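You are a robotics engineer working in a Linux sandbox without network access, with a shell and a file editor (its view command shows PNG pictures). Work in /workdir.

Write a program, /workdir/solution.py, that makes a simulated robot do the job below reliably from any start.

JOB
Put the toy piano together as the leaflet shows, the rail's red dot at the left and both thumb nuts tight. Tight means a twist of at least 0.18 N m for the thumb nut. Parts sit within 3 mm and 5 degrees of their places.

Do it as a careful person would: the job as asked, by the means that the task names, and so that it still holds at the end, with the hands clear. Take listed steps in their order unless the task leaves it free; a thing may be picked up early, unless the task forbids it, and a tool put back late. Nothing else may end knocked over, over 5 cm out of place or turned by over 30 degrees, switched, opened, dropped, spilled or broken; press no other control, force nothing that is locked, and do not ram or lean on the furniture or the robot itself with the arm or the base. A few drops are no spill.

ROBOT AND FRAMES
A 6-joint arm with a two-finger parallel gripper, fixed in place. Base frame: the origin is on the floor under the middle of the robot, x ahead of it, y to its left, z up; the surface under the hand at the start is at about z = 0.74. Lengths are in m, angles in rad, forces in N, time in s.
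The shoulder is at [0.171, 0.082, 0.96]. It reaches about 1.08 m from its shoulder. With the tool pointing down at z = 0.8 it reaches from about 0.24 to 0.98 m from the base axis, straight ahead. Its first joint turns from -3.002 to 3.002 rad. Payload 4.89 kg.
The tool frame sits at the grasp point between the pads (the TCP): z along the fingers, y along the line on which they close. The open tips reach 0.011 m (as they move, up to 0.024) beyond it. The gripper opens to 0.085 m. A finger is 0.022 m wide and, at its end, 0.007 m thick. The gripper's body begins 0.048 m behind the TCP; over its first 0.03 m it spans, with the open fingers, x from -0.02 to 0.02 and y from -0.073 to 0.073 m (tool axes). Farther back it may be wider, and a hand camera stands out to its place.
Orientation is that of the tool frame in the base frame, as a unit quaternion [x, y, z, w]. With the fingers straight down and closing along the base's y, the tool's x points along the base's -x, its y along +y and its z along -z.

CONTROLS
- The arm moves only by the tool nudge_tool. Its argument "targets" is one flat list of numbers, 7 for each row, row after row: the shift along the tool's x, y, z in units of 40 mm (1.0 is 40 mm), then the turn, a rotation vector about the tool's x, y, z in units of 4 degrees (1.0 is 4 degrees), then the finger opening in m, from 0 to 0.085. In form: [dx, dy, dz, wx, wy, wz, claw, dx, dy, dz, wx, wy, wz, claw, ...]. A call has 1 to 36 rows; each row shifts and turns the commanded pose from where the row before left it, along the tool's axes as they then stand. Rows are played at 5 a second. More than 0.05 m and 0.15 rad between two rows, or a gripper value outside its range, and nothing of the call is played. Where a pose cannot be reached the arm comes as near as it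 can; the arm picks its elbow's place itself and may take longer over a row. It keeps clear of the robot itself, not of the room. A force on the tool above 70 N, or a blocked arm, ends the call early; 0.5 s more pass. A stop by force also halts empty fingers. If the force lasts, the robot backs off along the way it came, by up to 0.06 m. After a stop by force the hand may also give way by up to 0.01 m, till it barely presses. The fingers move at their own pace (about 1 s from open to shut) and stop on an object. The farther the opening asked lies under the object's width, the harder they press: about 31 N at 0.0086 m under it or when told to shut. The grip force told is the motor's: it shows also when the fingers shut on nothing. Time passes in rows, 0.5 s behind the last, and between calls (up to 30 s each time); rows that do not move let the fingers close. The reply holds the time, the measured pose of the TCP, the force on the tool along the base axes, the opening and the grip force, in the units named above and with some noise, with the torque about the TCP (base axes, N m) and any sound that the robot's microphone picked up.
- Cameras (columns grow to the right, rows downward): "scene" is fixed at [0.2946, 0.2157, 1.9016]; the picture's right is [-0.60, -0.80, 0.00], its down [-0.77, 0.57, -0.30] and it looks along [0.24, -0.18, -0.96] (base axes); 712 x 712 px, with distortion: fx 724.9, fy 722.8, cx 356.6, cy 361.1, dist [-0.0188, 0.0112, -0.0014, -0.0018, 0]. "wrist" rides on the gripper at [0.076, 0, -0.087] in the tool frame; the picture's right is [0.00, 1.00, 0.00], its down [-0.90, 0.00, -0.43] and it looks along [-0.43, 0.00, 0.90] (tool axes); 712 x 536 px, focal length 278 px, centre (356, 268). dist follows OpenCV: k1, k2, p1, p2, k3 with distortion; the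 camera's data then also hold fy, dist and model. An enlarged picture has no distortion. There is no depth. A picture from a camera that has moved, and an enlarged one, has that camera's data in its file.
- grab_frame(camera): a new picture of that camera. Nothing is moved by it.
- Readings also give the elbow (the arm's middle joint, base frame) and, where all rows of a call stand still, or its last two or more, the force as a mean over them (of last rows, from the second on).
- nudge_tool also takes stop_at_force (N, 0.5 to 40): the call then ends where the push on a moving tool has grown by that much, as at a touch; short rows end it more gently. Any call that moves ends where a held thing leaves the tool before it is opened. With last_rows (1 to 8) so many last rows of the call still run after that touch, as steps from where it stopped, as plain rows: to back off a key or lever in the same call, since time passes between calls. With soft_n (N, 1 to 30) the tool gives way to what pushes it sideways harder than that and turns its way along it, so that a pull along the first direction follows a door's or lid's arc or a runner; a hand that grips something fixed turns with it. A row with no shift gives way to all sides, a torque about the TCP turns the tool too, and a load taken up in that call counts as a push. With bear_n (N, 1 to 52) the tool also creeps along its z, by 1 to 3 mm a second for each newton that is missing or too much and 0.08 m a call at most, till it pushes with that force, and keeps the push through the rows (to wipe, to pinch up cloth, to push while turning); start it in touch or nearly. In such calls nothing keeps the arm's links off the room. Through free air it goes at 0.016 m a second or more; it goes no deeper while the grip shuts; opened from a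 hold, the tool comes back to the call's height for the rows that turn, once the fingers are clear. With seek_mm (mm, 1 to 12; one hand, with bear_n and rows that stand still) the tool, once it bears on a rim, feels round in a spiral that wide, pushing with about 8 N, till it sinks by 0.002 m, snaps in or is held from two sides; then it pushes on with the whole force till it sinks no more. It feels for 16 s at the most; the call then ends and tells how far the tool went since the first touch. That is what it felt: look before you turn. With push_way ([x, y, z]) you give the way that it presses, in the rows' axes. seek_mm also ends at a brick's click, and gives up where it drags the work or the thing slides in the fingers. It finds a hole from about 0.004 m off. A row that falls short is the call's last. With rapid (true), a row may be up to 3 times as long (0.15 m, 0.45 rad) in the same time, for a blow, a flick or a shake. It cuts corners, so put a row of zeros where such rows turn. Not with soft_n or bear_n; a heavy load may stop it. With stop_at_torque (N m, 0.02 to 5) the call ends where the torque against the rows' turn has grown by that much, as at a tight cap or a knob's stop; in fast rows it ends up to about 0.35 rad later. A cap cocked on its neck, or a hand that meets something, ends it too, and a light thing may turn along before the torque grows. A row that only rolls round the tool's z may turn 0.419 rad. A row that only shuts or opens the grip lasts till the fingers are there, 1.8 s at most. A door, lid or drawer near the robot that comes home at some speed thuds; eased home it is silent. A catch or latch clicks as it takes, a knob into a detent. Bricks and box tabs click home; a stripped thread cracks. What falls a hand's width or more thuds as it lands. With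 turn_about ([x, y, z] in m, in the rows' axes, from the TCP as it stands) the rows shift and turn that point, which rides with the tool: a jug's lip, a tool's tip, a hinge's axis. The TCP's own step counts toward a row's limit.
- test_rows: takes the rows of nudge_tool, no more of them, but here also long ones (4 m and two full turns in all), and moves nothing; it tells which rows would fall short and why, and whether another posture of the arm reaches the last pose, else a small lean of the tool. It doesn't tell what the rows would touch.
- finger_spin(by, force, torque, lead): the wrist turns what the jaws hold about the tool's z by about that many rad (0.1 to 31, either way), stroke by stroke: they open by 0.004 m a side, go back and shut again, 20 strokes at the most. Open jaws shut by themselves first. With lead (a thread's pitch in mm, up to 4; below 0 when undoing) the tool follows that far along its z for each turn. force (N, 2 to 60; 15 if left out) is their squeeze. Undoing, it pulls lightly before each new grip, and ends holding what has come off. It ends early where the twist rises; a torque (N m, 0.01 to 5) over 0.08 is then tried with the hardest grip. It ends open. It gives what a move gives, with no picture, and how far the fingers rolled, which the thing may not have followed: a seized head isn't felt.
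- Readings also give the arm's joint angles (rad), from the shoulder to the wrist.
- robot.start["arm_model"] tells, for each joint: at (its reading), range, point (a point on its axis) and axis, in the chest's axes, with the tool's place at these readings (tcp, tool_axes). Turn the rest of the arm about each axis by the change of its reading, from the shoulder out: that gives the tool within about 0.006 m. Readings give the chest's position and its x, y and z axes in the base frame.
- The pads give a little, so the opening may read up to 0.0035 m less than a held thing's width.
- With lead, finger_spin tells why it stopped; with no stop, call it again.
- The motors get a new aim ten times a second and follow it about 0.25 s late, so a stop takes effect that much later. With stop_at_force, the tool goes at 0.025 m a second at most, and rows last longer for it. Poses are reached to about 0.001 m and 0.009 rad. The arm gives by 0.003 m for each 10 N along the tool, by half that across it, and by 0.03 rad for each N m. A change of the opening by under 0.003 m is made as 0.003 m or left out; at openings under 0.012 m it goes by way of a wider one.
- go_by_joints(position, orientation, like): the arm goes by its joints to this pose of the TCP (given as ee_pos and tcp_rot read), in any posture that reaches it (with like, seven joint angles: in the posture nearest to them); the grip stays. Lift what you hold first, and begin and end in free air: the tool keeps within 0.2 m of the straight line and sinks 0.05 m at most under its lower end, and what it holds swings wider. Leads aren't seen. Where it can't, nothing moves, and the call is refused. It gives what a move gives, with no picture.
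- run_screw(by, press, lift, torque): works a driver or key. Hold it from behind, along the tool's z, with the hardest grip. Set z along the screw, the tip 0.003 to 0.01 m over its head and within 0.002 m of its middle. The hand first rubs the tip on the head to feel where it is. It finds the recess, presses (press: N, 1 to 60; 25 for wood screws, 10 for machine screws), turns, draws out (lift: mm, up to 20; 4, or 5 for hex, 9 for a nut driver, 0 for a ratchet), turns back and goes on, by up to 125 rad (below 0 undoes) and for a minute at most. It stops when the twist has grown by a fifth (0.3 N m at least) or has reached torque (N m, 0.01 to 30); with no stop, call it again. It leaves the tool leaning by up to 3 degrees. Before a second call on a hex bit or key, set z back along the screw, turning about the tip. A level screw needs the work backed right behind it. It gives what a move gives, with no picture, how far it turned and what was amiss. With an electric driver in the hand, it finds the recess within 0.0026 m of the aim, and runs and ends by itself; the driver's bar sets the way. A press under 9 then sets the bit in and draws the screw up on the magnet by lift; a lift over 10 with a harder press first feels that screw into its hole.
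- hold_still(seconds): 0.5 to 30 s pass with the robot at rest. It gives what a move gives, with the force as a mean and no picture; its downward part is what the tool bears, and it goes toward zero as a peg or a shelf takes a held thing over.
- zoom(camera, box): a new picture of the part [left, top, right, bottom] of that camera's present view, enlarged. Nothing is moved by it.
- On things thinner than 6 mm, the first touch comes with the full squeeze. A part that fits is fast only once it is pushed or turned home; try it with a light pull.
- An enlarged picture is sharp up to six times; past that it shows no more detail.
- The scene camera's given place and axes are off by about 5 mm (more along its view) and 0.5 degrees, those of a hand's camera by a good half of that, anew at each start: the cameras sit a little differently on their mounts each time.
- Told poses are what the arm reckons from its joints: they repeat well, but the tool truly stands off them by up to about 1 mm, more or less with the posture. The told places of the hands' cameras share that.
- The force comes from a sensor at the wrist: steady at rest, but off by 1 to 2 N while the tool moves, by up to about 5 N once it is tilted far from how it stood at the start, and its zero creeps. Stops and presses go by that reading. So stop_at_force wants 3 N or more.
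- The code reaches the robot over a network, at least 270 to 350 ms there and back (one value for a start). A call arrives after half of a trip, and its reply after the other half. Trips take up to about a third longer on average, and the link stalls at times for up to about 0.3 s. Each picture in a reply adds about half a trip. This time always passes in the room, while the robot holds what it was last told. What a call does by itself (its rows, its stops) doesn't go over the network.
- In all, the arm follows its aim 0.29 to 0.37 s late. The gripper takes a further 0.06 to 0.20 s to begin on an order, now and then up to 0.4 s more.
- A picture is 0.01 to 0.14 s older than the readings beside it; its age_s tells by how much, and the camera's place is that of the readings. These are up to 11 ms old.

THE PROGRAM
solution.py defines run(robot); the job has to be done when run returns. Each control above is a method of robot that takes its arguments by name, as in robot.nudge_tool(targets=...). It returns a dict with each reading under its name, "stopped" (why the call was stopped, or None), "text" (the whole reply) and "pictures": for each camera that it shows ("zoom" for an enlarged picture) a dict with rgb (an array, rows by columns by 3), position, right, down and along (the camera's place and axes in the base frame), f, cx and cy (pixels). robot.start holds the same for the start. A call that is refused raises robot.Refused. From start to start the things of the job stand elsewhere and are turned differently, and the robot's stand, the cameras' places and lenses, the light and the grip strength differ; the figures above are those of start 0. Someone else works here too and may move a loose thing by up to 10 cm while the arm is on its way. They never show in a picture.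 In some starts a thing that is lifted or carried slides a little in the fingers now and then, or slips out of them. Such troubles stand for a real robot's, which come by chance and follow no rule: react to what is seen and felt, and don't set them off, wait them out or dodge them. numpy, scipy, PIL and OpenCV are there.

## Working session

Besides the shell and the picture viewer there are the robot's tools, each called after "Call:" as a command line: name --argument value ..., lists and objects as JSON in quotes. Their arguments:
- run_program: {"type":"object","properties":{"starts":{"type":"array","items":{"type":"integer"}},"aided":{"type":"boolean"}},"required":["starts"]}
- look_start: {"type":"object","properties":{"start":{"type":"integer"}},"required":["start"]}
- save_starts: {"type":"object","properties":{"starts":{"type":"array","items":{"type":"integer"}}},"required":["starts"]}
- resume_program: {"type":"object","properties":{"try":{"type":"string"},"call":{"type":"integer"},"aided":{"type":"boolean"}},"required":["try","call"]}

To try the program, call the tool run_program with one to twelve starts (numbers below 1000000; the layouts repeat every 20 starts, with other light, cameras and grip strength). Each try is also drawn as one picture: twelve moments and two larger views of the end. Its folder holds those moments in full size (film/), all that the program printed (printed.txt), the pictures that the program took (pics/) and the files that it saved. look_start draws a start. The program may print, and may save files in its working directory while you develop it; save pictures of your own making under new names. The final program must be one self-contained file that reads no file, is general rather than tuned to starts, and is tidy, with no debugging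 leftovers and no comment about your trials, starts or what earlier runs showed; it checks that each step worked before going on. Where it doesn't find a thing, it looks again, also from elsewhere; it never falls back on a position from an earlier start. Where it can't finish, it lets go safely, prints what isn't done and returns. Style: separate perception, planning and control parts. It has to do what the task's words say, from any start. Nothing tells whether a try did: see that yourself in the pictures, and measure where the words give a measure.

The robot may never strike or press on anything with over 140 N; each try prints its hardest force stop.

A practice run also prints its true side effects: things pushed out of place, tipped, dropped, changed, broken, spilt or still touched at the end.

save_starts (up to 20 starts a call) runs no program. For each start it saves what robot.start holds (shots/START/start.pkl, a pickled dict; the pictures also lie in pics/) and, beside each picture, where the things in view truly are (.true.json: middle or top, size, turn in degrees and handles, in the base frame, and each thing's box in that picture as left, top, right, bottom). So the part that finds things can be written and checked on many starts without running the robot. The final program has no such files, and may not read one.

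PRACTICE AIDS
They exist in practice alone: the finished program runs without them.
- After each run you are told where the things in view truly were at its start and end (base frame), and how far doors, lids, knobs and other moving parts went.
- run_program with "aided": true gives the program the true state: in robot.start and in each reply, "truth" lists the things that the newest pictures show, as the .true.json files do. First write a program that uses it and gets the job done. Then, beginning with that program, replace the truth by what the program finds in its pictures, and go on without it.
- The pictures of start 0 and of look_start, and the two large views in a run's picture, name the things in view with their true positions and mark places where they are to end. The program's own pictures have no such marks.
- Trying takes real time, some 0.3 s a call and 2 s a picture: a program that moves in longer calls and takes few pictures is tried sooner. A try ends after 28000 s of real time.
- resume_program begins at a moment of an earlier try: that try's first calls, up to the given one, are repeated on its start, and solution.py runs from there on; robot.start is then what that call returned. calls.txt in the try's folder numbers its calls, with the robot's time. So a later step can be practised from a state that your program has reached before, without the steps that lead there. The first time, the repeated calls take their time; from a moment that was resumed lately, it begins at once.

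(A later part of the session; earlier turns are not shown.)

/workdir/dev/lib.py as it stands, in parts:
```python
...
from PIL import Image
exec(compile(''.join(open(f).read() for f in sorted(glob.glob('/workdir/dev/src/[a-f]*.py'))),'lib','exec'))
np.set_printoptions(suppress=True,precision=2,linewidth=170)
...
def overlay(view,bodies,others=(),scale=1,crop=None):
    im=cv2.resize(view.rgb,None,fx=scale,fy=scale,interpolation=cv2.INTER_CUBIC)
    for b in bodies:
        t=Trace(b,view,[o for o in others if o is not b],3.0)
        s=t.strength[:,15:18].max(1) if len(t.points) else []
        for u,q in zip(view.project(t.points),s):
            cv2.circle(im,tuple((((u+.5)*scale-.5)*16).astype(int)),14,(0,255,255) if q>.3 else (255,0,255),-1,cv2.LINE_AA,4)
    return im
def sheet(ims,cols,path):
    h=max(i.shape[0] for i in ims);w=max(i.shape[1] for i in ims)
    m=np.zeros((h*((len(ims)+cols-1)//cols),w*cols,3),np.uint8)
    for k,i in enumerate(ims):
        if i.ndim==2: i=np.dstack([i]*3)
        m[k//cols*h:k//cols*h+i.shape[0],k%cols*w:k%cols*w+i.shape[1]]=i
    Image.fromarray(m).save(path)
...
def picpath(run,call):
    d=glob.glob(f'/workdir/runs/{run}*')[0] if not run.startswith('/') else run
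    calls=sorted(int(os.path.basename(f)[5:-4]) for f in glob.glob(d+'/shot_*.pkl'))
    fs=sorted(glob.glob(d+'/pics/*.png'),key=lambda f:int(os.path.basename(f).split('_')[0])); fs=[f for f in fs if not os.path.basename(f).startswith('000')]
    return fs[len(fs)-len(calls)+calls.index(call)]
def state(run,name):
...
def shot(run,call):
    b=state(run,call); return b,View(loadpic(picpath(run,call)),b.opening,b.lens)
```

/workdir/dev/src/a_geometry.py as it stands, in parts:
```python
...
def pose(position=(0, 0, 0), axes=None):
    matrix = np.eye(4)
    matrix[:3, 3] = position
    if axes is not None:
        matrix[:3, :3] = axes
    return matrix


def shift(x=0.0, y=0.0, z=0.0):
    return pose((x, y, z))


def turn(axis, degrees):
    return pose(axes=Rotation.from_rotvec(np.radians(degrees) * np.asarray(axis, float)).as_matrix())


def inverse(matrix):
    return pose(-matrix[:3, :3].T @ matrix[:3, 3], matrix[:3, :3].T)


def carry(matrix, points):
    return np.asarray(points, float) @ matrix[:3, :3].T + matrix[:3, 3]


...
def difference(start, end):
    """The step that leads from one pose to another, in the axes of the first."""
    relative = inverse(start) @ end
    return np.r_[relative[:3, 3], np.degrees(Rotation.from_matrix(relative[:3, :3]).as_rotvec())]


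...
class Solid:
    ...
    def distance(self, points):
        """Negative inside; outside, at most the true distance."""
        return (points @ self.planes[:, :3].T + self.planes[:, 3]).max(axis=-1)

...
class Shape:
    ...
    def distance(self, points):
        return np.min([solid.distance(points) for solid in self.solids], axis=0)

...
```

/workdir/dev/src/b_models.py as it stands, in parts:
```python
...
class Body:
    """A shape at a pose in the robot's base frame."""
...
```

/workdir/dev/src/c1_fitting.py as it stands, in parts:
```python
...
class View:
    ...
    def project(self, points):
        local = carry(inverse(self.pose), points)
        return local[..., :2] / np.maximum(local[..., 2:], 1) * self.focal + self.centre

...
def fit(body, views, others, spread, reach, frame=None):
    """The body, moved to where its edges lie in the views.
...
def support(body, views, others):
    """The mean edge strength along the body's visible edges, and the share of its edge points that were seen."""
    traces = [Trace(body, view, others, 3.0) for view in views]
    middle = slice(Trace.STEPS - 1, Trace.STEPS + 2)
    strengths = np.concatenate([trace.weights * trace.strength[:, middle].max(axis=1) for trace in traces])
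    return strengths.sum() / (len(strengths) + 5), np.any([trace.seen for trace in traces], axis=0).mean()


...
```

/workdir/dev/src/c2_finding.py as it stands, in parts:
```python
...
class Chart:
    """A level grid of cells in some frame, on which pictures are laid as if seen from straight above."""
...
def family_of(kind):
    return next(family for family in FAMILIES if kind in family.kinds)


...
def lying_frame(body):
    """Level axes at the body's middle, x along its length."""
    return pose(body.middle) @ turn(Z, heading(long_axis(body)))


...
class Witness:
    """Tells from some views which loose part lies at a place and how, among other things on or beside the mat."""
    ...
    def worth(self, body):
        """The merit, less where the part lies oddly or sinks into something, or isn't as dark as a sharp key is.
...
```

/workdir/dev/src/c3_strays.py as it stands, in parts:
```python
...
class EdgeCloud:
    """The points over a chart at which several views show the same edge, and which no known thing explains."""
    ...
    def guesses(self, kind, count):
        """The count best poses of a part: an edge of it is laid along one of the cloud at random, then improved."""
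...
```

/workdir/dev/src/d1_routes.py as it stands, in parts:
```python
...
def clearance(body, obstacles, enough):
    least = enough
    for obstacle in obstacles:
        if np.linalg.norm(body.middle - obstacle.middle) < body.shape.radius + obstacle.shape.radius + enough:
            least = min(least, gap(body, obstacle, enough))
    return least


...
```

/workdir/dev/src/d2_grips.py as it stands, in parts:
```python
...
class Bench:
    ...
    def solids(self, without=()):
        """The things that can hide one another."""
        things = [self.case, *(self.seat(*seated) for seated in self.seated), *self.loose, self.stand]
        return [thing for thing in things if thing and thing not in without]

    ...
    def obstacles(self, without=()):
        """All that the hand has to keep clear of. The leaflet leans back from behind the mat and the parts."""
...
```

Call:
run_program --starts '[470,471,472,473,474,475,476,477,478,479]'

```text
start 470: the program ran to its end; ended at 1127 s after 427 calls; force stops 0; side effects: none; picture: runs/041_start470/film.png
truly, at the start (base frame, m): toy piano case middle [0.624, -0.07, 0.819], turned -90.0 degrees; right-notched piano key middle [0.559, -0.288, 0.757], turned -88.0 degrees; twin-notched piano key middle [0.559, 0.096, 0.757], turned -92.0 degrees; left-notched piano key middle [0.559, 0.254, 0.757], turned -88.0 degrees; right-notched piano key middle [0.559, 0.148, 0.757], turned -92.0 degrees; twin-notched piano key middle [0.559, -0.394, 0.757], turned -88.0 degrees; twin-notched piano key middle [0.559, 0.202, 0.757], turned -92.0 degrees; left-notched piano key middle [0.559, -0.235, 0.757], turned -88.0 degrees; plain piano key middle [0.559, -0.34, 0.757], turned -92.0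 degrees; sharp piano key middle [0.589, 0.336, 0.763], turned -117.0 degrees; sharp piano key middle [0.433, 0.277, 0.754], turned -176.0 degrees; sharp piano key middle [0.459, 0.359, 0.759], turned 119.0 degrees; sharp piano key middle [0.445, -0.432, 0.754], turned 100.0 degrees; sharp piano key middle [0.504, -0.502, 0.763], turned -56.0 degrees; key rail middle [0.67, -0.35, 0.756], turned -90.0 degrees; music rest middle [0.674, 0.17, 0.787], turned -90.0 degrees
truly, at the end (base frame, m): toy piano case middle [0.624, -0.07, 0.819], turned -90.0 degrees; right-notched piano key middle [0.559, -0.288, 0.757], turned -88.0 degrees; twin-notched piano key middle [0.559, 0.096, 0.757], turned -92.0 degrees; left-notched piano key middle [0.559, 0.254, 0.757], turned -88.0 degrees; right-notched piano key middle [0.559, 0.148, 0.757], turned -92.0 degrees; twin-notched piano key middle [0.559, -0.394, 0.757], turned -88.0 degrees; twin-notched piano key middle [0.559, 0.202, 0.757], turned -92.0 degrees; left-notched piano key middle [0.559, -0.235, 0.757], turned -88.0 degrees; plain piano key middle [0.559, -0.34, 0.757], turned -92.0 degrees; sharp piano key middle [0.589, 0.336, 0.763], turned -117.0 degrees; sharp piano key middle [0.433, 0.277, 0.754], turned -176.0 degrees; sharp piano key middle [0.459, 0.359, 0.759], turned 119.0 degrees; sharp piano key middle [0.445, -0.432, 0.754], turned 100.0 degrees; sharp piano key middle [0.504, -0.502, 0.763], turned -56.0 degrees; key rail middle [0.637, -0.07, 0.79], turned -90.0 degrees; music rest middle [0.698, -0.07, 0.915], turned 90.0 degrees
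Setback (rail): the part was let go (test)
Setback (music rest): the part was let go (test)
Setback (music rest): there is no music rest that can be taken
[True, True]

start 471: the program ran to its end; ended at 639 s after 225 calls; force stops 0; side effects: none; picture: runs/041_start471/film.png
truly, at the start (base frame, m): toy piano case middle [0.774, -0.07, 0.819], turned -90.0 degrees; right-notched piano key middle [0.709, -0.288, 0.757], turned -88.0 degrees; twin-notched piano key middle [0.709, 0.096, 0.757], turned -92.0 degrees; left-notched piano key middle [0.709, 0.254, 0.757], turned -88.0 degrees; right-notched piano key middle [0.69, 0.14, 0.757], turned -93.0 degrees; twin-notched piano key middle [0.562, -0.356, 0.748], turned 177.0 degrees; twin-notched piano key middle [0.709, 0.202, 0.757], turned -92.0 degrees; left-notched piano key middle [0.709, -0.235, 0.757], turned -88.0 degrees; plain piano key middle [0.709, -0.34, 0.757], turned -92.0 degrees; sharp piano key middle [0.571, 0.241, 0.754], turned 17.0 degrees; sharp piano key middle [0.709, 0.337, 0.763], turned -91.0 degrees; sharp piano key middle [0.709, 0.376, 0.763], turned -89.0 degrees; sharp piano key middle [0.692, -0.412, 0.763], turned 24.0 degrees; sharp piano key middle [0.709, -0.482, 0.763], turned -89.0 degrees; key rail middle [0.82, -0.35, 0.756], turned -90.0 degrees; music rest middle [0.824, 0.17, 0.787], turned -90.0 degrees
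truly, at the end (base frame, m): toy piano case middle [0.774, -0.07, 0.819], turned -90.0 degrees; right-notched piano key middle [0.709, -0.288, 0.757], turned -88.0 degrees; twin-notched piano key middle [0.709, 0.096, 0.757], turned -92.0 degrees; left-notched piano key middle [0.709, 0.254, 0.757], turned -88.0 degrees; right-notched piano key middle [0.69, 0.14, 0.757], turned -93.0 degrees; twin-notched piano key middle [0.562, -0.356, 0.748], turned 177.0 degrees; twin-notched piano key middle [0.709, 0.202, 0.757], turned -92.0 degrees; left-notched piano key middle [0.709, -0.235, 0.757], turned -88.0 degrees; plain piano key middle [0.709, -0.341, 0.757], turned -92.0 degrees; sharp piano key middle [0.571, 0.241, 0.754], turned 17.0 degrees; sharp piano key middle [0.709, 0.337, 0.763], turned -91.0 degrees; sharp piano key middle [0.709, 0.376, 0.763], turned -89.0 degrees; sharp piano key middle [0.692, -0.412, 0.763], turned 24.0 degrees; sharp piano key middle [0.709, -0.482, 0.763], turned -89.0 degrees; key rail middle [0.787, -0.07, 0.79], turned -90.0 degrees; music rest middle [0.848, -0.071, 0.915], turned -90.0 degrees
Setback (rail): the part was let go (test)
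Setback (music rest): the part was let go (test)
[True, True]

start 472: the program ran to its end; ended at 908 s after 347 calls; force stops 0; side effects: none; picture: runs/041_start472/film.png
truly, at the start (base frame, m): toy piano case middle [0.498, -0.526, 0.819], turned -135.0 degrees; right-notched piano key middle [0.253, -0.746, 0.757], turned 48.0 degrees; twin-notched piano key middle [0.569, -0.363, 0.757], turned -137.0 degrees; left-notched piano key middle [0.681, -0.251, 0.757], turned -133.0 degrees; right-notched piano key middle [0.607, -0.325, 0.757], turned -137.0 degrees; twin-notched piano key middle [0.15, -0.632, 0.754], turned 45.0 degrees; twin-notched piano key middle [0.644, -0.288, 0.757], turned -137.0 degrees; left-notched piano key middle [0.279, -0.555, 0.757], turned -141.0 degrees; plain piano key middle [0.261, -0.671, 0.757], turned -137.0 degrees; sharp piano key middle [0.729, -0.244, 0.763], turned 49.0 degrees; sharp piano key middle [0.649, -0.147, 0.759], turned 59.0 degrees; sharp piano key middle [0.786, -0.181, 0.763], turned -22.0 degrees; sharp piano key middle [0.191, -0.742, 0.763], turned -136.0 degrees; sharp piano key middle [0.038, -0.698, 0.754], turned 148.0 degrees; key rail middle [0.191, -0.859, 0.756], turned -65.0 degrees; music rest middle [0.703, -0.391, 0.787], turned -135.0 degrees
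truly, at the end (base frame, m): toy piano case middle [0.498, -0.526, 0.819], turned -135.0 degrees; twin-notched piano key middle [0.569, -0.363, 0.757], turned -137.0 degrees; left-notched piano key middle [0.681, -0.251, 0.757], turned -133.0 degrees; right-notched piano key middle [0.606, -0.325, 0.757], turned -137.0 degrees; twin-notched piano key middle [0.15, -0.632, 0.754], turned 45.0 degrees; twin-notched piano key middle [0.644, -0.288, 0.757], turned -137.0 degrees; left-notched piano key middle [0.278, -0.555, 0.757], turned -141.0 degrees; sharp piano key middle [0.729, -0.244, 0.763], turned 49.0 degrees; sharp piano key middle [0.649, -0.147, 0.759], turned 59.0 degrees; sharp piano key middle [0.786, -0.181, 0.763], turned -22.0 degrees; sharp piano key middle [0.194, -0.739, 0.763], turned -142.0 degrees; sharp piano key middle [0.038, -0.698, 0.754], turned 148.0 degrees; key rail middle [0.507, -0.536, 0.79], turned -135.0 degrees; music rest middle [0.55, -0.579, 0.915], turned -135.0 degrees; thumb nut middle [0.839, -0.329, 0.756], turned -161.0 degrees; thumb nut middle [0.909, -0.276, 0.751], turned -64.0 degrees
Setback (rail): the part was let go (test)
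Setback (rail): the part slipped out of the fingers
Setback (rail): couldn't get hold of a rail
Setback (music rest): the part was let go (test)
[True, True]

start 473: the program ran to its end; ended at 361 s after 142 calls; force stops 0; side effects: none; picture: runs/041_start473/film.png
truly, at the start (base frame, m): toy piano case middle [0.427, -0.526, 0.819], turned -135.0 degrees; right-notched piano key middle [0.227, -0.635, 0.757], turned -133.0 degrees; twin-notched piano key middle [0.498, -0.363, 0.757], turned -137.0 degrees; left-notched piano key middle [0.481, -0.155, 0.748], turned -71.0 degrees; right-notched piano key middle [0.536, -0.325, 0.757], turned -137.0 degrees; twin-notched piano key middle [0.152, -0.71, 0.757], turned -133.0 degrees; twin-notched piano key middle [0.573, -0.288, 0.757], turned -137.0 degrees; left-notched piano key middle [0.264, -0.597, 0.757], turned -133.0 degrees; plain piano key middle [0.19, -0.671, 0.757], turned -137.0 degrees; sharp piano key middle [0.662, -0.281, 0.763], turned -91.0 degrees; sharp piano key middle [0.669, -0.192, 0.763], turned -136.0 degrees; sharp piano key middle [0.697, -0.165, 0.763], turned -134.0 degrees; sharp piano key middle [0.12, -0.742, 0.763], turned -136.0 degrees; sharp piano key middle [0.016, -0.635, 0.754], turned 112.0 degrees; key rail middle [0.267, -0.835, 0.756], turned 43.0 degrees; music rest middle [0.632, -0.391, 0.787], turned -135.0 degrees
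truly, at the end (base frame, m): toy piano case middle [0.427, -0.526, 0.819], turned -135.0 degrees; right-notched piano key middle [0.227, -0.635, 0.757], turned -133.0 degrees; twin-notched piano key middle [0.498, -0.363, 0.757], turned -137.0 degrees; left-notched piano key middle [0.481, -0.155, 0.748], turned -71.0 degrees; right-notched piano key middle [0.536, -0.325, 0.757], turned -137.0 degrees; twin-notched piano key middle [0.152, -0.71, 0.757], turned -133.0 degrees; twin-notched piano key middle [0.573, -0.288, 0.757], turned -137.0 degrees; left-notched piano key middle [0.264, -0.597, 0.757], turned -133.0 degrees; plain piano key middle [0.19, -0.671, 0.757], turned -137.0 degrees; sharp piano key middle [0.662, -0.281, 0.763], turned -91.0 degrees; sharp piano key middle [0.669, -0.192, 0.763], turned -136.0 degrees; sharp piano key middle [0.697, -0.165, 0.763], turned -134.0 degrees; sharp piano key middle [0.12, -0.742, 0.763], turned -136.0 degrees; sharp piano key middle [0.016, -0.635, 0.754], turned 112.0 degrees; key rail middle [0.436, -0.535, 0.79], turned -135.0 degrees; music rest middle [0.48, -0.579, 0.915], turned -135.0 degrees
Setback (rail): the part was let go (test)
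Setback (music rest): the part was let go (test)
[True, True]

start 474: the program ran to its end; ended at 557 s after 230 calls; force stops 0; side effects: none; picture: runs/041_start474/film.png
truly, at the start (base frame, m): toy piano case middle [0.624, 0.13, 0.819], turned -90.0 degrees; right-notched piano key middle [0.516, -0.088, 0.757], turned 93.0 degrees; twin-notched piano key middle [0.559, 0.296, 0.757], turned -92.0 degrees; left-notched piano key middle [0.559, 0.454, 0.757], turned -88.0 degrees; right-notched piano key middle [0.559, 0.349, 0.757], turned -92.0 degrees; twin-notched piano key middle [0.559, -0.194, 0.757], turned -88.0 degrees; twin-notched piano key middle [0.436, 0.468, 0.748], turned -167.0 degrees; left-notched piano key middle [0.559, -0.035, 0.757], turned -88.0 degrees; plain piano key middle [0.559, -0.14, 0.757], turned -92.0 degrees; sharp piano key middle [0.559, 0.498, 0.763], turned -89.0 degrees; sharp piano key middle [0.559, 0.537, 0.763], turned -91.0 degrees; sharp piano key middle [0.559, 0.576, 0.763], turned -89.0 degrees; sharp piano key middle [0.414, -0.301, 0.754], turned -98.0 degrees; sharp piano key middle [0.431, -0.187, 0.754], turned 131.0 degrees; key rail middle [0.686, -0.246, 0.756], turned -83.0 degrees; music rest middle [0.674, 0.37, 0.787], turned -90.0 degrees
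truly, at the end (base frame, m): toy piano case middle [0.624, 0.13, 0.819], turned -90.0 degrees; right-notched piano key middle [0.516, -0.088, 0.757], turned 93.0 degrees; twin-notched piano key middle [0.559, 0.296, 0.757], turned -92.0 degrees; left-notched piano key middle [0.559, 0.454, 0.757], turned -88.0 degrees; right-notched piano key middle [0.559, 0.349, 0.757], turned -92.0 degrees; twin-notched piano key middle [0.558, -0.194, 0.757], turned -88.0 degrees; twin-notched piano key middle [0.436, 0.468, 0.748], turned -167.0 degrees; left-notched piano key middle [0.559, -0.035, 0.757], turned -88.0 degrees; plain piano key middle [0.554, -0.141, 0.757], turned -91.0 degrees; sharp piano key middle [0.559, 0.498, 0.763], turned -89.0 degrees; sharp piano key middle [0.559, 0.537, 0.763], turned -91.0 degrees; sharp piano key middle [0.559, 0.576, 0.763], turned -89.0 degrees; sharp piano key middle [0.414, -0.301, 0.754], turned -98.0 degrees; sharp piano key middle [0.431, -0.187, 0.754], turned 131.0 degrees; key rail middle [0.638, 0.13, 0.79], turned -90.0 degrees; music rest middle [0.698, 0.129, 0.915], turned -90.0 degrees
Setback (rail): the part was let go (test)
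Setback (music rest): the part was let go (test)
[True, True]

start 475: the program ran to its end; ended at 2193 s after 590 calls; force stops 0; side effects: none; picture: runs/041_start475/film.png
truly, at the start (base frame, m): toy piano case middle [0.427, -0.526, 0.819], turned -135.0 degrees; right-notched piano key middle [0.227, -0.635, 0.757], turned -133.0 degrees; twin-notched piano key middle [0.498, -0.363, 0.757], turned -137.0 degrees; left-notched piano key middle [0.576, -0.186, 0.757], turned -117.0 degrees; right-notched piano key middle [0.536, -0.325, 0.757], turned -137.0 degrees; twin-notched piano key middle [0.143, -0.7, 0.757], turned 60.0 degrees; twin-notched piano key middle [0.573, -0.288, 0.757], turned -137.0 degrees; left-notched piano key middle [0.264, -0.597, 0.757], turned -133.0 degrees; plain piano key middle [0.19, -0.671, 0.757], turned -137.0 degrees; sharp piano key middle [0.581, -0.066, 0.754], turned -54.0 degrees; sharp piano key middle [0.675, -0.167, 0.763], turned -107.0 degrees; sharp piano key middle [0.755, -0.215, 0.763], turned -52.0 degrees; sharp piano key middle [0.127, -0.779, 0.763], turned -102.0 degrees; sharp piano key middle [0.019, -0.72, 0.745], turned -142.0 degrees; key rail middle [0.25, -0.853, 0.756], turned 39.0 degrees; music rest middle [0.632, -0.391, 0.787], turned -135.0 degrees
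truly, at the end (base frame, m): toy piano case middle [0.427, -0.526, 0.819], turned -135.0 degrees; right-notched piano key middle [0.227, -0.635, 0.757], turned -133.0 degrees; twin-notched piano key middle [0.498, -0.363, 0.757], turned -137.0 degrees; left-notched piano key middle [0.576, -0.186, 0.757], turned -117.0 degrees; right-notched piano key middle [0.536, -0.325, 0.757], turned -137.0 degrees; twin-notched piano key middle [0.143, -0.7, 0.757], turned 60.0 degrees; twin-notched piano key middle [0.573, -0.288, 0.757], turned -137.0 degrees; left-notched piano key middle [0.264, -0.597, 0.757], turned -133.0 degrees; plain piano key middle [0.19, -0.671, 0.757], turned -137.0 degrees; sharp piano key middle [0.581, -0.066, 0.754], turned -54.0 degrees; sharp piano key middle [0.675, -0.167, 0.763], turned -107.0 degrees; sharp piano key middle [0.755, -0.215, 0.763], turned -52.0 degrees; sharp piano key middle [0.127, -0.779, 0.763], turned -102.0 degrees; sharp piano key middle [0.019, -0.72, 0.745], turned -142.0 degrees; key rail middle [0.455, -0.548, 0.79], turned -134.0 degrees; music rest middle [0.479, -0.578, 0.915], turned -135.0 degrees
Setback (rail): the part was let go (test)
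Setback (rail): there is no rail that can be taken
Setback (rail): there is no rail that can be taken
Setback (rail): there is no rail that can be taken
Setback (rail): there is no rail that can be taken
Setback (rail): there is no rail that can be taken
Setback (music rest): the part was let go (test)
[False, True]

start 476: the program ran to its end; ended at 993 s after 310 calls; force stops 0; side effects: none; picture: runs/041_start476/film.png
truly, at the start (base frame, m): toy piano case middle [0.533, -0.491, 0.819], turned -135.0 degrees; right-notched piano key middle [0.433, -0.368, 0.75], turned 50.0 degrees; twin-notched piano key middle [0.604, -0.328, 0.757], turned -137.0 degrees; left-notched piano key middle [0.716, -0.216, 0.757], turned -133.0 degrees; right-notched piano key middle [0.642, -0.29, 0.757], turned -137.0 degrees; twin-notched piano key middle [0.258, -0.674, 0.757], turned -133.0 degrees; twin-notched piano key middle [0.668, -0.242, 0.757], turned 42.0 degrees; left-notched piano key middle [0.37, -0.562, 0.757], turned -133.0 degrees; plain piano key middle [0.296, -0.636, 0.757], turned -137.0 degrees; sharp piano key middle [0.748, -0.185, 0.763], turned -134.0 degrees; sharp piano key middle [0.79, -0.146, 0.763], turned -170.0 degrees; sharp piano key middle [0.738, -0.075, 0.745], turned -77.0 degrees; sharp piano key middle [0.226, -0.707, 0.763], turned -136.0 degrees; sharp piano key middle [0.148, -0.713, 0.763], turned -73.0 degrees; key rail middle [0.368, -0.721, 0.756], turned -135.0 degrees; music rest middle [0.738, -0.356, 0.787], turned -135.0 degrees
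truly, at the end (base frame, m): toy piano case middle [0.533, -0.491, 0.819], turned -135.0 degrees; right-notched piano key middle [0.433, -0.368, 0.75], turned 50.0 degrees; twin-notched piano key middle [0.604, -0.328, 0.757], turned -137.0 degrees; left-notched piano key middle [0.716, -0.216, 0.757], turned -133.0 degrees; right-notched piano key middle [0.642, -0.29, 0.757], turned -137.0 degrees; twin-notched piano key middle [0.258, -0.674, 0.757], turned -133.0 degrees; twin-notched piano key middle [0.668, -0.242, 0.757], turned 42.0 degrees; left-notched piano key middle [0.37, -0.562, 0.757], turned -133.0 degrees; plain piano key middle [0.296, -0.636, 0.757], turned -137.0 degrees; sharp piano key middle [0.748, -0.185, 0.763], turned -134.0 degrees; sharp piano key middle [0.79, -0.146, 0.763], turned -170.0 degrees; sharp piano key middle [0.738, -0.075, 0.745], turned -77.0 degrees; sharp piano key middle [0.226, -0.707, 0.763], turned -136.0 degrees; sharp piano key middle [0.148, -0.713, 0.763], turned -73.0 degrees; key rail middle [0.542, -0.5, 0.79], turned -135.0 degrees; music rest middle [0.585, -0.543, 0.915], turned -135.0 degrees
Setback (rail): the part was let go (test)
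Setback (music rest): the part was let go (test)
Setback (music rest): there is no music rest that can be taken
Setback (music rest): there is no music rest that can be taken
[True, True]

start 477: the program ran to its end; ended at 2004 s after 609 calls; force stops 0; side effects: none; picture: runs/041_start477/film.png
truly, at the start (base frame, m): toy piano case middle [0.463, -0.561, 0.819], turned -135.0 degrees; right-notched piano key middle [0.262, -0.67, 0.757], turned -133.0 degrees; twin-notched piano key middle [0.534, -0.398, 0.757], turned -137.0 degrees; left-notched piano key middle [0.645, -0.286, 0.757], turned -133.0 degrees; right-notched piano key middle [0.571, -0.361, 0.757], turned -137.0 degrees; twin-notched piano key middle [0.187, -0.745, 0.757], turned -133.0 degrees; twin-notched piano key middle [0.609, -0.323, 0.757], turned -137.0 degrees; left-notched piano key middle [0.3, -0.632, 0.757], turned -133.0 degrees; plain piano key middle [0.226, -0.707, 0.757], turned -137.0 degrees; sharp piano key middle [0.677, -0.255, 0.763], turned -134.0 degrees; sharp piano key middle [0.666, -0.184, 0.763], turned -125.0 degrees; sharp piano key middle [0.574, -0.209, 0.754], turned 143.0 degrees; sharp piano key middle [0.169, -0.779, 0.763], turned 49.0 degrees; sharp piano key middle [0.126, -0.807, 0.763], turned -134.0 degrees; key rail middle [0.288, -0.845, 0.756], turned 69.0 degrees; music rest middle [0.668, -0.427, 0.787], turned -135.0 degrees
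truly, at the end (base frame, m): toy piano case middle [0.463, -0.561, 0.819], turned -135.0 degrees; right-notched piano key middle [0.262, -0.67, 0.757], turned -133.0 degrees; twin-notched piano key middle [0.534, -0.398, 0.757], turned -137.0 degrees; left-notched piano key middle [0.645, -0.286, 0.757], turned -133.0 degrees; right-notched piano key middle [0.571, -0.361, 0.757], turned -137.0 degrees; twin-notched piano key middle [0.609, -0.323, 0.757], turned -137.0 degrees; left-notched piano key middle [0.3, -0.632, 0.757], turned -133.0 degrees; plain piano key middle [0.226, -0.707, 0.757], turned -137.0 degrees; sharp piano key middle [0.677, -0.255, 0.763], turned -134.0 degrees; sharp piano key middle [0.666, -0.184, 0.763], turned -125.0 degrees; sharp piano key middle [0.574, -0.209, 0.754], turned 143.0 degrees; sharp piano key middle [0.126, -0.807, 0.763], turned -134.0 degrees; key rail middle [0.472, -0.571, 0.79], turned -135.0 degrees; music rest middle [0.514, -0.614, 0.915], turned 45.0 degrees; thumb nut middle [0.788, -0.342, 0.756], turned -94.0 degrees; thumb nut middle [0.822, -0.303, 0.756], turned 146.0 degrees
Setback (rail): the part was let go (test)
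Setback (music rest): there is no music rest that can be taken
Setback (music rest): there is no music rest that can be taken
Setback (music rest): there is no music rest that can be taken
Setback (music rest): the part was let go (test)
Setback (music rest): the music rest isn't home
[True, True]

start 478: the program ran to its end; ended at 522 s after 198 calls; force stops 0; side effects: none; picture: runs/041_start478/film.png
truly, at the start (base frame, m): toy piano case middle [0.531, -0.498, 0.819], turned -136.0 degrees; right-notched piano key middle [0.33, -0.604, 0.757], turned -134.0 degrees; twin-notched piano key middle [0.604, -0.335, 0.757], turned -138.0 degrees; left-notched piano key middle [0.717, -0.225, 0.757], turned -134.0 degrees; right-notched piano key middle [0.642, -0.298, 0.757], turned -138.0 degrees; twin-notched piano key middle [0.209, -0.643, 0.757], turned -128.0 degrees; twin-notched piano key middle [0.68, -0.261, 0.757], turned -138.0 degrees; left-notched piano key middle [0.367, -0.567, 0.757], turned -134.0 degrees; plain piano key middle [0.292, -0.64, 0.757], turned -138.0 degrees; sharp piano key middle [0.809, -0.219, 0.763], turned -149.0 degrees; sharp piano key middle [0.713, -0.096, 0.759], turned 86.0 degrees; sharp piano key middle [0.805, -0.139, 0.763], turned -135.0 degrees; sharp piano key middle [0.118, -0.545, 0.754], turned 132.0 degrees; sharp piano key middle [0.22, -0.763, 0.763], turned 11.0 degrees; key rail middle [0.291, -0.835, 0.756], turned -134.0 degrees; music rest middle [0.738, -0.366, 0.787], turned -136.0 degrees
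truly, at the end (base frame, m): toy piano case middle [0.531, -0.498, 0.819], turned -136.0 degrees; right-notched piano key middle [0.33, -0.604, 0.757], turned -134.0 degrees; twin-notched piano key middle [0.604, -0.335, 0.757], turned -138.0 degrees; left-notched piano key middle [0.717, -0.225, 0.757], turned -134.0 degrees; right-notched piano key middle [0.642, -0.298, 0.757], turned -138.0 degrees; twin-notched piano key middle [0.209, -0.643, 0.757], turned -128.0 degrees; twin-notched piano key middle [0.68, -0.261, 0.757], turned -138.0 degrees; left-notched piano key middle [0.367, -0.567, 0.757], turned -134.0 degrees; plain piano key middle [0.292, -0.64, 0.757], turned -138.0 degrees; sharp piano key middle [0.809, -0.219, 0.763], turned -149.0 degrees; sharp piano key middle [0.713, -0.096, 0.759], turned 86.0 degrees; sharp piano key middle [0.805, -0.139, 0.763], turned -135.0 degrees; sharp piano key middle [0.118, -0.545, 0.754], turned 132.0 degrees; sharp piano key middle [0.22, -0.763, 0.763], turned 11.0 degrees; key rail middle [0.541, -0.507, 0.79], turned -136.0 degrees; music rest middle [0.583, -0.55, 0.915], turned -136.0 degrees
Setback (rail): the part was let go (test)
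Setback (music rest): the part was let go (test)
[True, True]

start 479: the program ran to its end; ended at 1554 s after 504 calls; force stops 0; side effects: none; picture: runs/041_start479/film.png
truly, at the start (base frame, m): toy piano case middle [0.539, -0.562, 0.819], turned -135.0 degrees; right-notched piano key middle [0.339, -0.672, 0.757], turned -133.0 degrees; twin-notched piano key middle [0.61, -0.399, 0.757], turned -137.0 degrees; left-notched piano key middle [0.721, -0.287, 0.757], turned -133.0 degrees; right-notched piano key middle [0.647, -0.361, 0.757], turned -137.0 degrees; twin-notched piano key middle [0.265, -0.747, 0.757], turned -133.0 degrees; twin-notched piano key middle [0.685, -0.324, 0.757], turned -137.0 degrees; left-notched piano key middle [0.377, -0.634, 0.757], turned -133.0 degrees; plain piano key middle [0.083, -0.626, 0.748], turned -86.0 degrees; sharp piano key middle [0.688, -0.161, 0.754], turned 158.0 degrees; sharp piano key middle [0.78, -0.228, 0.763], turned -136.0 degrees; sharp piano key middle [0.808, -0.2, 0.763], turned -134.0 degrees; sharp piano key middle [0.216, -0.649, 0.754], turned -32.0 degrees; sharp piano key middle [0.198, -0.859, 0.763], turned -160.0 degrees; key rail middle [0.361, -0.85, 0.756], turned -123.0 degrees; music rest middle [0.744, -0.427, 0.787], turned -135.0 degrees
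truly, at the end (base frame, m): toy piano case middle [0.546, -0.568, 0.819], turned -136.0 degrees; right-notched piano key middle [0.344, -0.674, 0.757], turned -134.0 degrees; twin-notched piano key middle [0.436, -0.38, 0.748], turned -48.0 degrees; left-notched piano key middle [0.731, -0.295, 0.757], turned -134.0 degrees; right-notched piano key middle [0.654, -0.353, 0.757], turned -134.0 degrees; twin-notched piano key middle [0.268, -0.748, 0.757], turned -134.0 degrees; twin-notched piano key middle [0.55, -0.265, 0.748], turned -48.0 degrees; left-notched piano key middle [0.382, -0.637, 0.757], turned -134.0 degrees; plain piano key middle [0.083, -0.626, 0.748], turned -86.0 degrees; sharp piano key middle [0.688, -0.161, 0.754], turned 158.0 degrees; sharp piano key middle [0.791, -0.236, 0.763], turned -137.0 degrees; sharp piano key middle [0.819, -0.209, 0.763], turned -135.0 degrees; sharp piano key middle [0.216, -0.649, 0.754], turned -32.0 degrees; sharp piano key middle [0.2, -0.859, 0.763], turned -161.0 degrees; key rail middle [0.555, -0.576, 0.79], turned -136.0 degrees; music rest middle [0.675, -0.383, 0.769], turned -140.0 degrees
Setback (rail): the part was let go (test)
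Setback (music rest): the part was let go (test)
Setback (music rest): the grip failed
Setback (music rest): the fingers met something
Setback (music rest): the fingers met something
Setback (music rest): the fingers met something
Setback (music rest): the fingers met something
[True, False]
```

```bash
cd /workdir; grep -v STOP runs/041_start475/notes.txt | sed -n '/== rail/,/== music/p' | grep -v "found 0 of" | cut -c1-200; echo ------; grep -v STOP runs/041_start479/notes.txt | sed -n '/== music/,$p' | grep -v "found 0 of" | cut -c1-200; ls runs/041_start470/film
```

```text
56 == rail
58 seen rail 0.95 [0.7 0.3 0.4 0.0 0.1 0.0] None 18.00
60   still 0.83 0.56 [-0.01 -0.15 -0.13 0.03 0.02 -0.01]
62 take False [-0.2 0.0 -0.8 0.0 0.1 -0.0] 0.10 [0.3 1.2 1.4]
65 SETBACK-INJECT rail [-1.6 10.2 108.9]
65 SETBACK the part was let go (test)
72 piano 0.66 [0.14 -0.05 0.02 -0.00 -0.00 0.08]
106 found 1 of 1 sharp 0.71 [426.0 -152.0 -3.0] [1.0 -0.0 -0.0]
106 found 1 of 1 thumb 0.64 [-475.0 55.0 4.0] [0.0 1.0 -0.0]
116 found 1 of 1 sharp 0.75 [426.0 -152.0 -4.0] [1.0 0.0 -0.0]
126 found 1 of 1 thumb 0.71 [-475.0 55.0 3.0] [-0.0 1.0 0.0]
126 SETBACK there is no rail that can be taken
133 piano 0.65 [-0.04 -0.03 0.02 0.00 -0.00 -0.04]
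157 found 1 of 1 sharp 0.72 [427.0 -152.0 -4.0] [1.0 0.0 -0.0]
157 found 1 of 1 thumb 0.66 [-474.0 55.0 4.0] [-0.0 1.0 0.0]
167 found 1 of 1 sharp 0.77 [426.0 -152.0 -4.0] [1.0 0.0 -0.0]
177 found 1 of 1 thumb 0.69 [-474.0 55.0 3.0] [0.0 1.0 -0.0]
177 SETBACK there is no rail that can be taken
184 piano 0.65 [0.07 0.01 0.03 -0.00 -0.00 0.09]
208 found 1 of 1 sharp 0.70 [426.0 -152.0 -3.0] [1.0 -0.0 0.0]
208 found 1 of 1 thumb 0.66 [-474.0 56.0 4.0] [-0.3 1.0 0.0]
218 found 1 of 1 sharp 0.72 [426.0 -153.0 -4.0] [1.0 -0.0 0.0]
228 found 1 of 1 thumb 0.72 [-475.0 55.0 3.0] [-0.4 0.9 0.0]
308 found 1 of 1 thumb 0.68 [-475.0 56.0 3.0] [-0.6 -0.8 0.0]
338 found 1 of 1 sharp 0.68 [426.0 -152.0 -3.0] [1.0 0.0 0.0]
348 found 1 of 1 sharp 0.71 [425.0 -153.0 -4.0] [1.0 0.0 0.0]
358 SETBACK there is no rail that can be taken
365 piano 0.65 [0.26 0.02 0.00 -0.00 -0.00 -0.00]
389 found 1 of 1 sharp 0.70 [426.0 -152.0 -3.0] [1.0 0.0 0.0]
389 found 1 of 1 thumb 0.63 [-475.0 55.0 4.0] [-0.0 -1.0 -0.0]
399 found 1 of 1 sharp 0.72 [426.0 -153.0 -4.0] [1.0 0.0 0.0]
409 found 1 of 1 thumb 0.73 [-475.0 55.0 3.0] [0.0 -1.0 -0.0]
409 SETBACK there is no rail that can be taken
416 piano 0.68 [-0.01 -0.08 0.02 -0.00 -0.00 0.01]
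440 found 1 of 1 sharp 0.70 [426.0 -152.0 -3.0] [1.0 0.0 0.0]
440 found 1 of 1 thumb 0.68 [-474.0 55.0 4.0] [0.0 -1.0 -0.0]
450 found 1 of 1 sharp 0.71 [426.0 -153.0 -4.0] [1.0 0.0 0.0]
460 found 1 of 1 thumb 0.71 [-475.0 56.0 3.0] [-0.5 -0.9 -0.0]
460 SETBACK there is no rail that can be taken
460 == music rest
------
125 == music rest
127 seen music rest 0.85 [-0.37 0.24 0.05 -0.05 -0.01 0.14] None 18.00
129   still 0.84 0.30 [-0.9 0.1 0.1 0.0 -0.0 0.0]
131 take False [-0.07 -0.00 -0.37 0.00 -0.13 0.00] 0.00 [0.50 0.00 0.00]
133 SETBACK-INJECT music rest [-90.3 65.2 222.5]
133 SETBACK the part was let go (test)
140 piano 0.65 [-0.6 -0.2 -0.0 0.0 0.0 -0.1]
150 found 1 of 1 music 0.85 [-193.0 -1.0 20.0] [0.0 -1.0 0.2]
152 seen music rest 0.89 [-0.8 -0.8 -0.1 -0.1 0.1 0.1] [1.0 0.0 -0.0] 8.90
154   still 0.82 0.62 [0.12 -0.30 0.10 0.20 0.01 0.11]
156 take [0.12 -0.00 -0.24 -0.00 0.15 0.00] -25.70 [-9.3 9.1 16.2]
158 SETBACK the grip failed
165 piano 0.40 [-0.7 3.1 -0.2 0.0 -0.0 -0.9]
165 piano 0.65 [-0.6 7.9 -0.2 0.0 0.0 -0.9]
175 found 2 of 3 twin- 0.61 [-166.0 -66.0 9.0] [-0.0 0.0 1.0]
175 found 1 of 1 music 0.83 [-193.0 2.0 19.0] [0.0 -0.9 0.3]
199 found 2 of 2 plain 0.51 [-393.0 -120.0 8.0] [-0.0 0.0 1.0]
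199 found 2 of 2
199 found 2 of 2 thumb 0.61 [-443.0 117.0 4.0] [-0.0 1.0 -0.0]
199 found 1 of 1 music 0.86 [-193.0 2.0 19.0] [0.0 -0.9 0.3]
219 found 1 of 1 plain 0.58 [-444.0 42.0 8.0] [-0.0 0.0 1.0]
219 found 1 of 1 thumb 0.72 [-443.0 116.0 3.0] [-0.0 1.0 -0.0]
229 found 1 of 1 music 0.76 [-194.0 2.0 19.0] [0.0 -0.9 0.3]
231 seen twin-notched key 0.91 [-0.05 -0.40 -0.02 0.01 -0.00 -0.09] [0.0 -0.0 1.0] 18.00
233   still 0.74 0.30 [0.16 -0.08 -0.02 0.05 0.00 -0.03]
235 take False [-0.0 -0.0 -0.6 -0.0 -0.2 -0.0] -0.10 [0.3 0.1 0.7]
238   held 0.79 [0.26 -0.01 0.11 -0.01 0.06 -0.00] [0.7 0.1 0.0]
240   down [-0.3 0.5 1.2 0.2 0.1 0.2] [0.7 -0.4 0.3]
243   lies twin-notched key 0.95 [-0.2 1.1 0.4 0.2 -0.0 0.2]
245 seen twin-notched key 0.94 [-0.2 0.9 0.1 -0.1 -0.0 0.0] [-0.0 -0.0 1.0] 18.00
247   still 0.83 0.48 [0.03 -0.24 -0.15 -0.28 -0.05 0.04]
249 take False [0.26 -0.00 -0.22 -0.00 0.10 -0.00] -0.10 [0.3 -0.3 0.7]
253   held 0.87 [-0.07 -0.00 -0.04 -0.01 -0.23 -0.00] [0.50 -0.50 0.20]
255   down [-0.0 -0.0 1.6 -0.0 -0.1 -0.1] [0.0 0.2 0.7]
258   lies twin-notched key 0.77 [-0.02 -0.34 0.01 0.00 0.01 -0.20]
262 drag [-9.6 54.2 0.0] [33.7 -42.3 10.2 -0.2 -0.1 -0.0] [1.2 -2.3 5.0]
273 found 1 of 1 music 0.83 [-222.0 -42.0 20.0] [0.3 -1.0 0.0]
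275 seen music rest 0.72 [-0.8 -0.5 -0.3 0.0 -0.2 0.1] [1.0 0.0 0.0] 8.90
277   still 0.79 0.62 [0.2 -0.6 -0.0 -0.0 0.2 -0.2]
279 SETBACK the fingers met something
286 piano 0.66 [-0.00 0.12 -0.01 0.00 0.00 0.01]
296 found 1 of 1 music 0.84 [-222.0 -42.0 20.0] [0.3 -1.0 0.0]
320 found 1 of 1 plain 0.51 [-398.0 -120.0 9.0] [-0.0 0.0 1.0]
320 found 1 of 1 thumb 0.67 [-443.0 116.0 4.0] [-0.0 1.0 -0.0]
320 found 1 of 1 music 0.79 [-222.0 -42.0 21.0] [0.3 -1.0 0.0]
340 found 1 of 1 plain 0.59 [-444.0 42.0 8.0] [-0.0 -0.0 1.0]
340 found 1 of 1 thumb 0.74 [-443.0 117.0 3.0] [-0.0 -1.0 0.0]
350 found 1 of 1 music 0.74 [-222.0 -42.0 20.0] [0.3 -1.0 0.0]
352 seen music rest 0.75 [0.6 0.2 -0.3 0.1 0.0 -180.0] [1.0 0.0 -0.0] 8.90
354 seen music rest 0.73 [0.00 0.02 0.03 -0.00 -0.01 -0.01] [-1.0 -0.0 0.0] 8.90
356   still 0.78 0.16 [0.5 0.1 0.2 0.0 0.0 0.0]
358 SETBACK the fingers met something
365 piano 0.67 [0.11 -0.12 -0.03 0.00 -0.00 -0.01]
399 found 1 of 1 thumb 0.65 [-443.0 117.0 4.0] [-0.0 1.0 -0.0]
399 found 1 of 1 music 0.52 [-223.0 -41.0 3.0] [0.0 1.0 0.0]
409 found 1 of 1 thumb 0.74 [-444.0 118.0 1.0] [0.0 1.0 -0.0]
419 found 1 of 1 music 0.80 [-222.0 -42.0 20.0] [0.3 -1.0 0.0]
431 seen music rest 0.81 [-0.5 -0.7 -0.1 0.1 -0.2 0.1] [1.0 0.0 0.0] 8.90
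433   still 0.79 0.62 [-0.1 -0.7 -0.2 0.1 0.1 -0.1]
435 SETBACK the fingers met something
442 piano 0.67 [0.09 0.03 -0.03 0.00 -0.00 0.01]
452 found 1 of 1 music 0.83 [-222.0 -42.0 21.0] [0.3 -1.0 0.0]
476 found 1 of 1 thumb 0.63 [-443.0 117.0 3.0] [-0.3 1.0 -0.0]
476 found 1 of 1 music 0.85 [-222.0 -42.0 21.0] [0.3 -1.0 0.0]
486 found 1 of 1 plain 0.58 [-444.0 42.0 8.0] [-0.0 -0.0 1.0]
486 found 1 of 1 thumb 0.70 [-444.0 117.0 3.0] [-0.0 1.0 0.0]
496 found 1 of 1 music 0.70 [-222.0 -42.0 20.0] [0.3 -1.0 0.0]
498 seen music rest 0.83 [0.6 0.3 -0.1 0.1 0.2 -0.0] [1.0 0.0 0.0] 8.90
500   still 0.63 0.40 [0.05 -0.20 0.19 0.05 -0.02 0.02]
502 SETBACK the fingers met something
00_0s.png
01_29s.png
02_55s.png
03_132s.png
04_176s.png
05_224s.png
06_313s.png
07_394s.png
08_493s.png
09_744s.png
10_933s.png
11_1127s.png
```

```bash
cd /workdir/dev && cat > /tmp/t.py <<'E'
import sys; sys.path.insert(0,'/workdir/dev')
from lib import *
ims=[]
last=lambda run: max(int(os.path.basename(f)[5:-4]) for f in glob.glob(f'/workdir/runs/{run}/shot_*.pkl'))
for run,call in (('041_start470',last('041_start470')),('041_start475',68),('041_start475',78),('041_start479',152),('041_start479',154),('041_start479',275)):
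    try: im=np.array(Image.open(picpath(run,call)).convert('RGB'))
    except Exception as e: print(run,call,e); continue
    im=cv2.resize(im,(534,402)); cv2.putText(im,run[-3:]+' '+str(call),(5,25),0,0.9,(255,0,0),2); ims.append(im)
sheet(ims,3,'/tmp/s.png')
E
python3 /tmp/t.py; grep "found 0" ../runs/041_start475/notes.txt | head -3
```

```text
82 found 0 of 1
106 found 0 of 1
116 found 0 of 1
```

View /tmp/s.png

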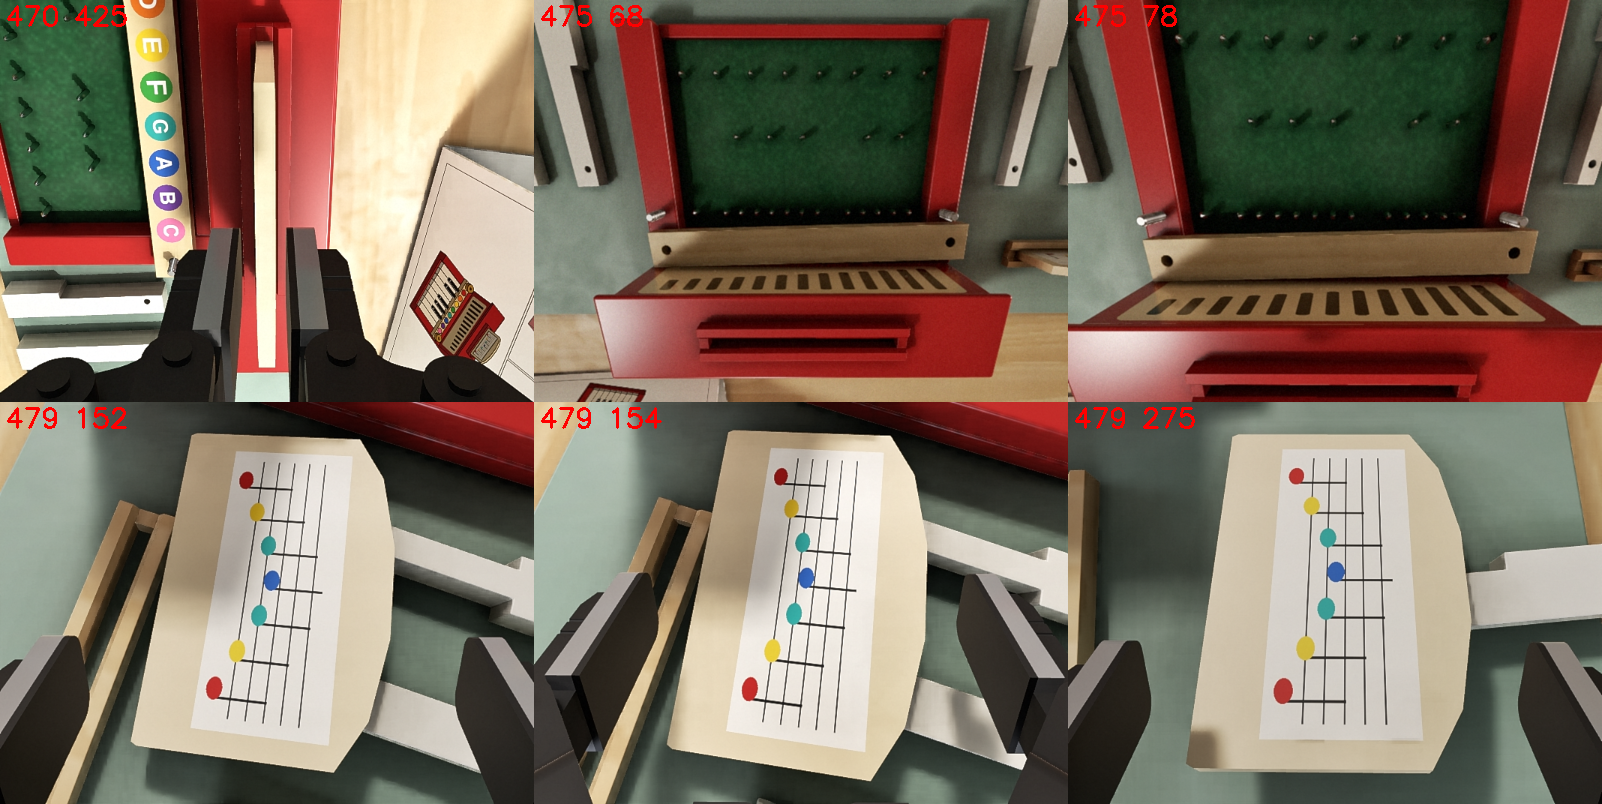

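```bash
cd /workdir/dev && cat > /tmp/t475.py <<'E'
import sys; sys.path.insert(0,'/workdir/dev')
from lib import *
run='041_start475'
b=state(run,82); views=[shot(run,c)[1] for c in (74,76,78,80,82)]
fam=family_of('rail')
g=b.case.pose@shift(-1.6,10.2); span=(-180,180); chart=Chart(g,span,span,1.5)
true=Body('rail',b.case.pose@shift(3,39,34+13.8)@turn(X,180))
W=Witness(views,b.solids(),b.mat)
f=fit(true,views,b.solids(),(4,4,2,3,2,2),8,lying_frame(true)); print(difference(b.case.pose,f.pose@turn(X,180)),W.worth(f),support(f,views,b.solids()),clearance(f,b.solids(),1))
t=time.time()
known=[x for x in b.obstacles() if x.kind!='leaflet']
cloud=EdgeCloud(chart,150,views,known,fam.hue); print(len(cloud.cells),time.time()-t)
for x in cloud.guesses('rail',12):
    y=fit(x,views,W.others,(2,2,2,5,3,3),5,lying_frame(x)); print(carry(inverse(b.case.pose),x.middle).round(),(inverse(b.case.pose)@x.pose)[:3,0].round(1),x.pose[2,:3].round(1),round(W.worth(y),2))
P=carry(cloud.corner,cloud.cell*cloud.cells); print('near true',(np.abs(f.distance(P))<2).sum())
ims=[]
for v in views[:4]:
    im=overlay(v,[f],b.solids())
    for u in v.project(P).astype(int):
        if 0<=u[0]<712 and 0<=u[1]<536: im[u[1],u[0]]=(255,255,0)
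    ims.append(im)
sheet(ims,2,'/tmp/s.png')
E
python3 /tmp/t475.py; python3 -c "
from PIL import Image
im=Image.open('/workdir/runs/041_start470/film.png'); print(im.size); w,h=im.size; im.crop((0,int(h*.55),w,h)).save('/tmp/f.png')"
```

```text
[-4.21 34.3  48.57  0.43  0.19  1.44] 0.7625182109550116 (np.float64(0.7625182109550116), np.float64(0.5487421383647799)) 0.5928577679019043
4415 17.63829278945923
[-14.  33.  56.] [1. 0. 0.] [0.  0.1 1. ] 0.19
[14. 23. 63.] [-1. -0.  0.] [0.  0.9 0.4] 0.18
[-4. 34. 56.] [1. 0. 0.] [ 0.  -0.1 -1. ] 0.36
[-5. 34. 55.] [-1. -0. -0.] [-0.  0. -1.] 0.33
[-10.  22.  63.] [ 1.  0. -0.] [-0.   0.8  0.5] -0.08
[-42.  33.  41.] [-1. -0.  0.] [ 0.  0. -1.] 0.46
[-44.  21.  63.] [1. 0. 0.] [0.  0.9 0.5] -0.04
[-14.  34.  42.] [-1. -0. -0.] [-0.  0. -1.] 0.51
[-16.  18.  62.] [1. 0. 0.] [0.  1.  0.3] -0.07
[-3. 22. 63.] [-1. -0.  0.] [0.  0.9 0.4] 0.11
[27. 23. 63.] [1. 0. 0.] [0.  0.8 0.5] 0.16
[ -56. -119.   20.] [ 1.  0. -0.] [-0.   1.   0.1] 0.05
near true 618
(1280, 1000)
```

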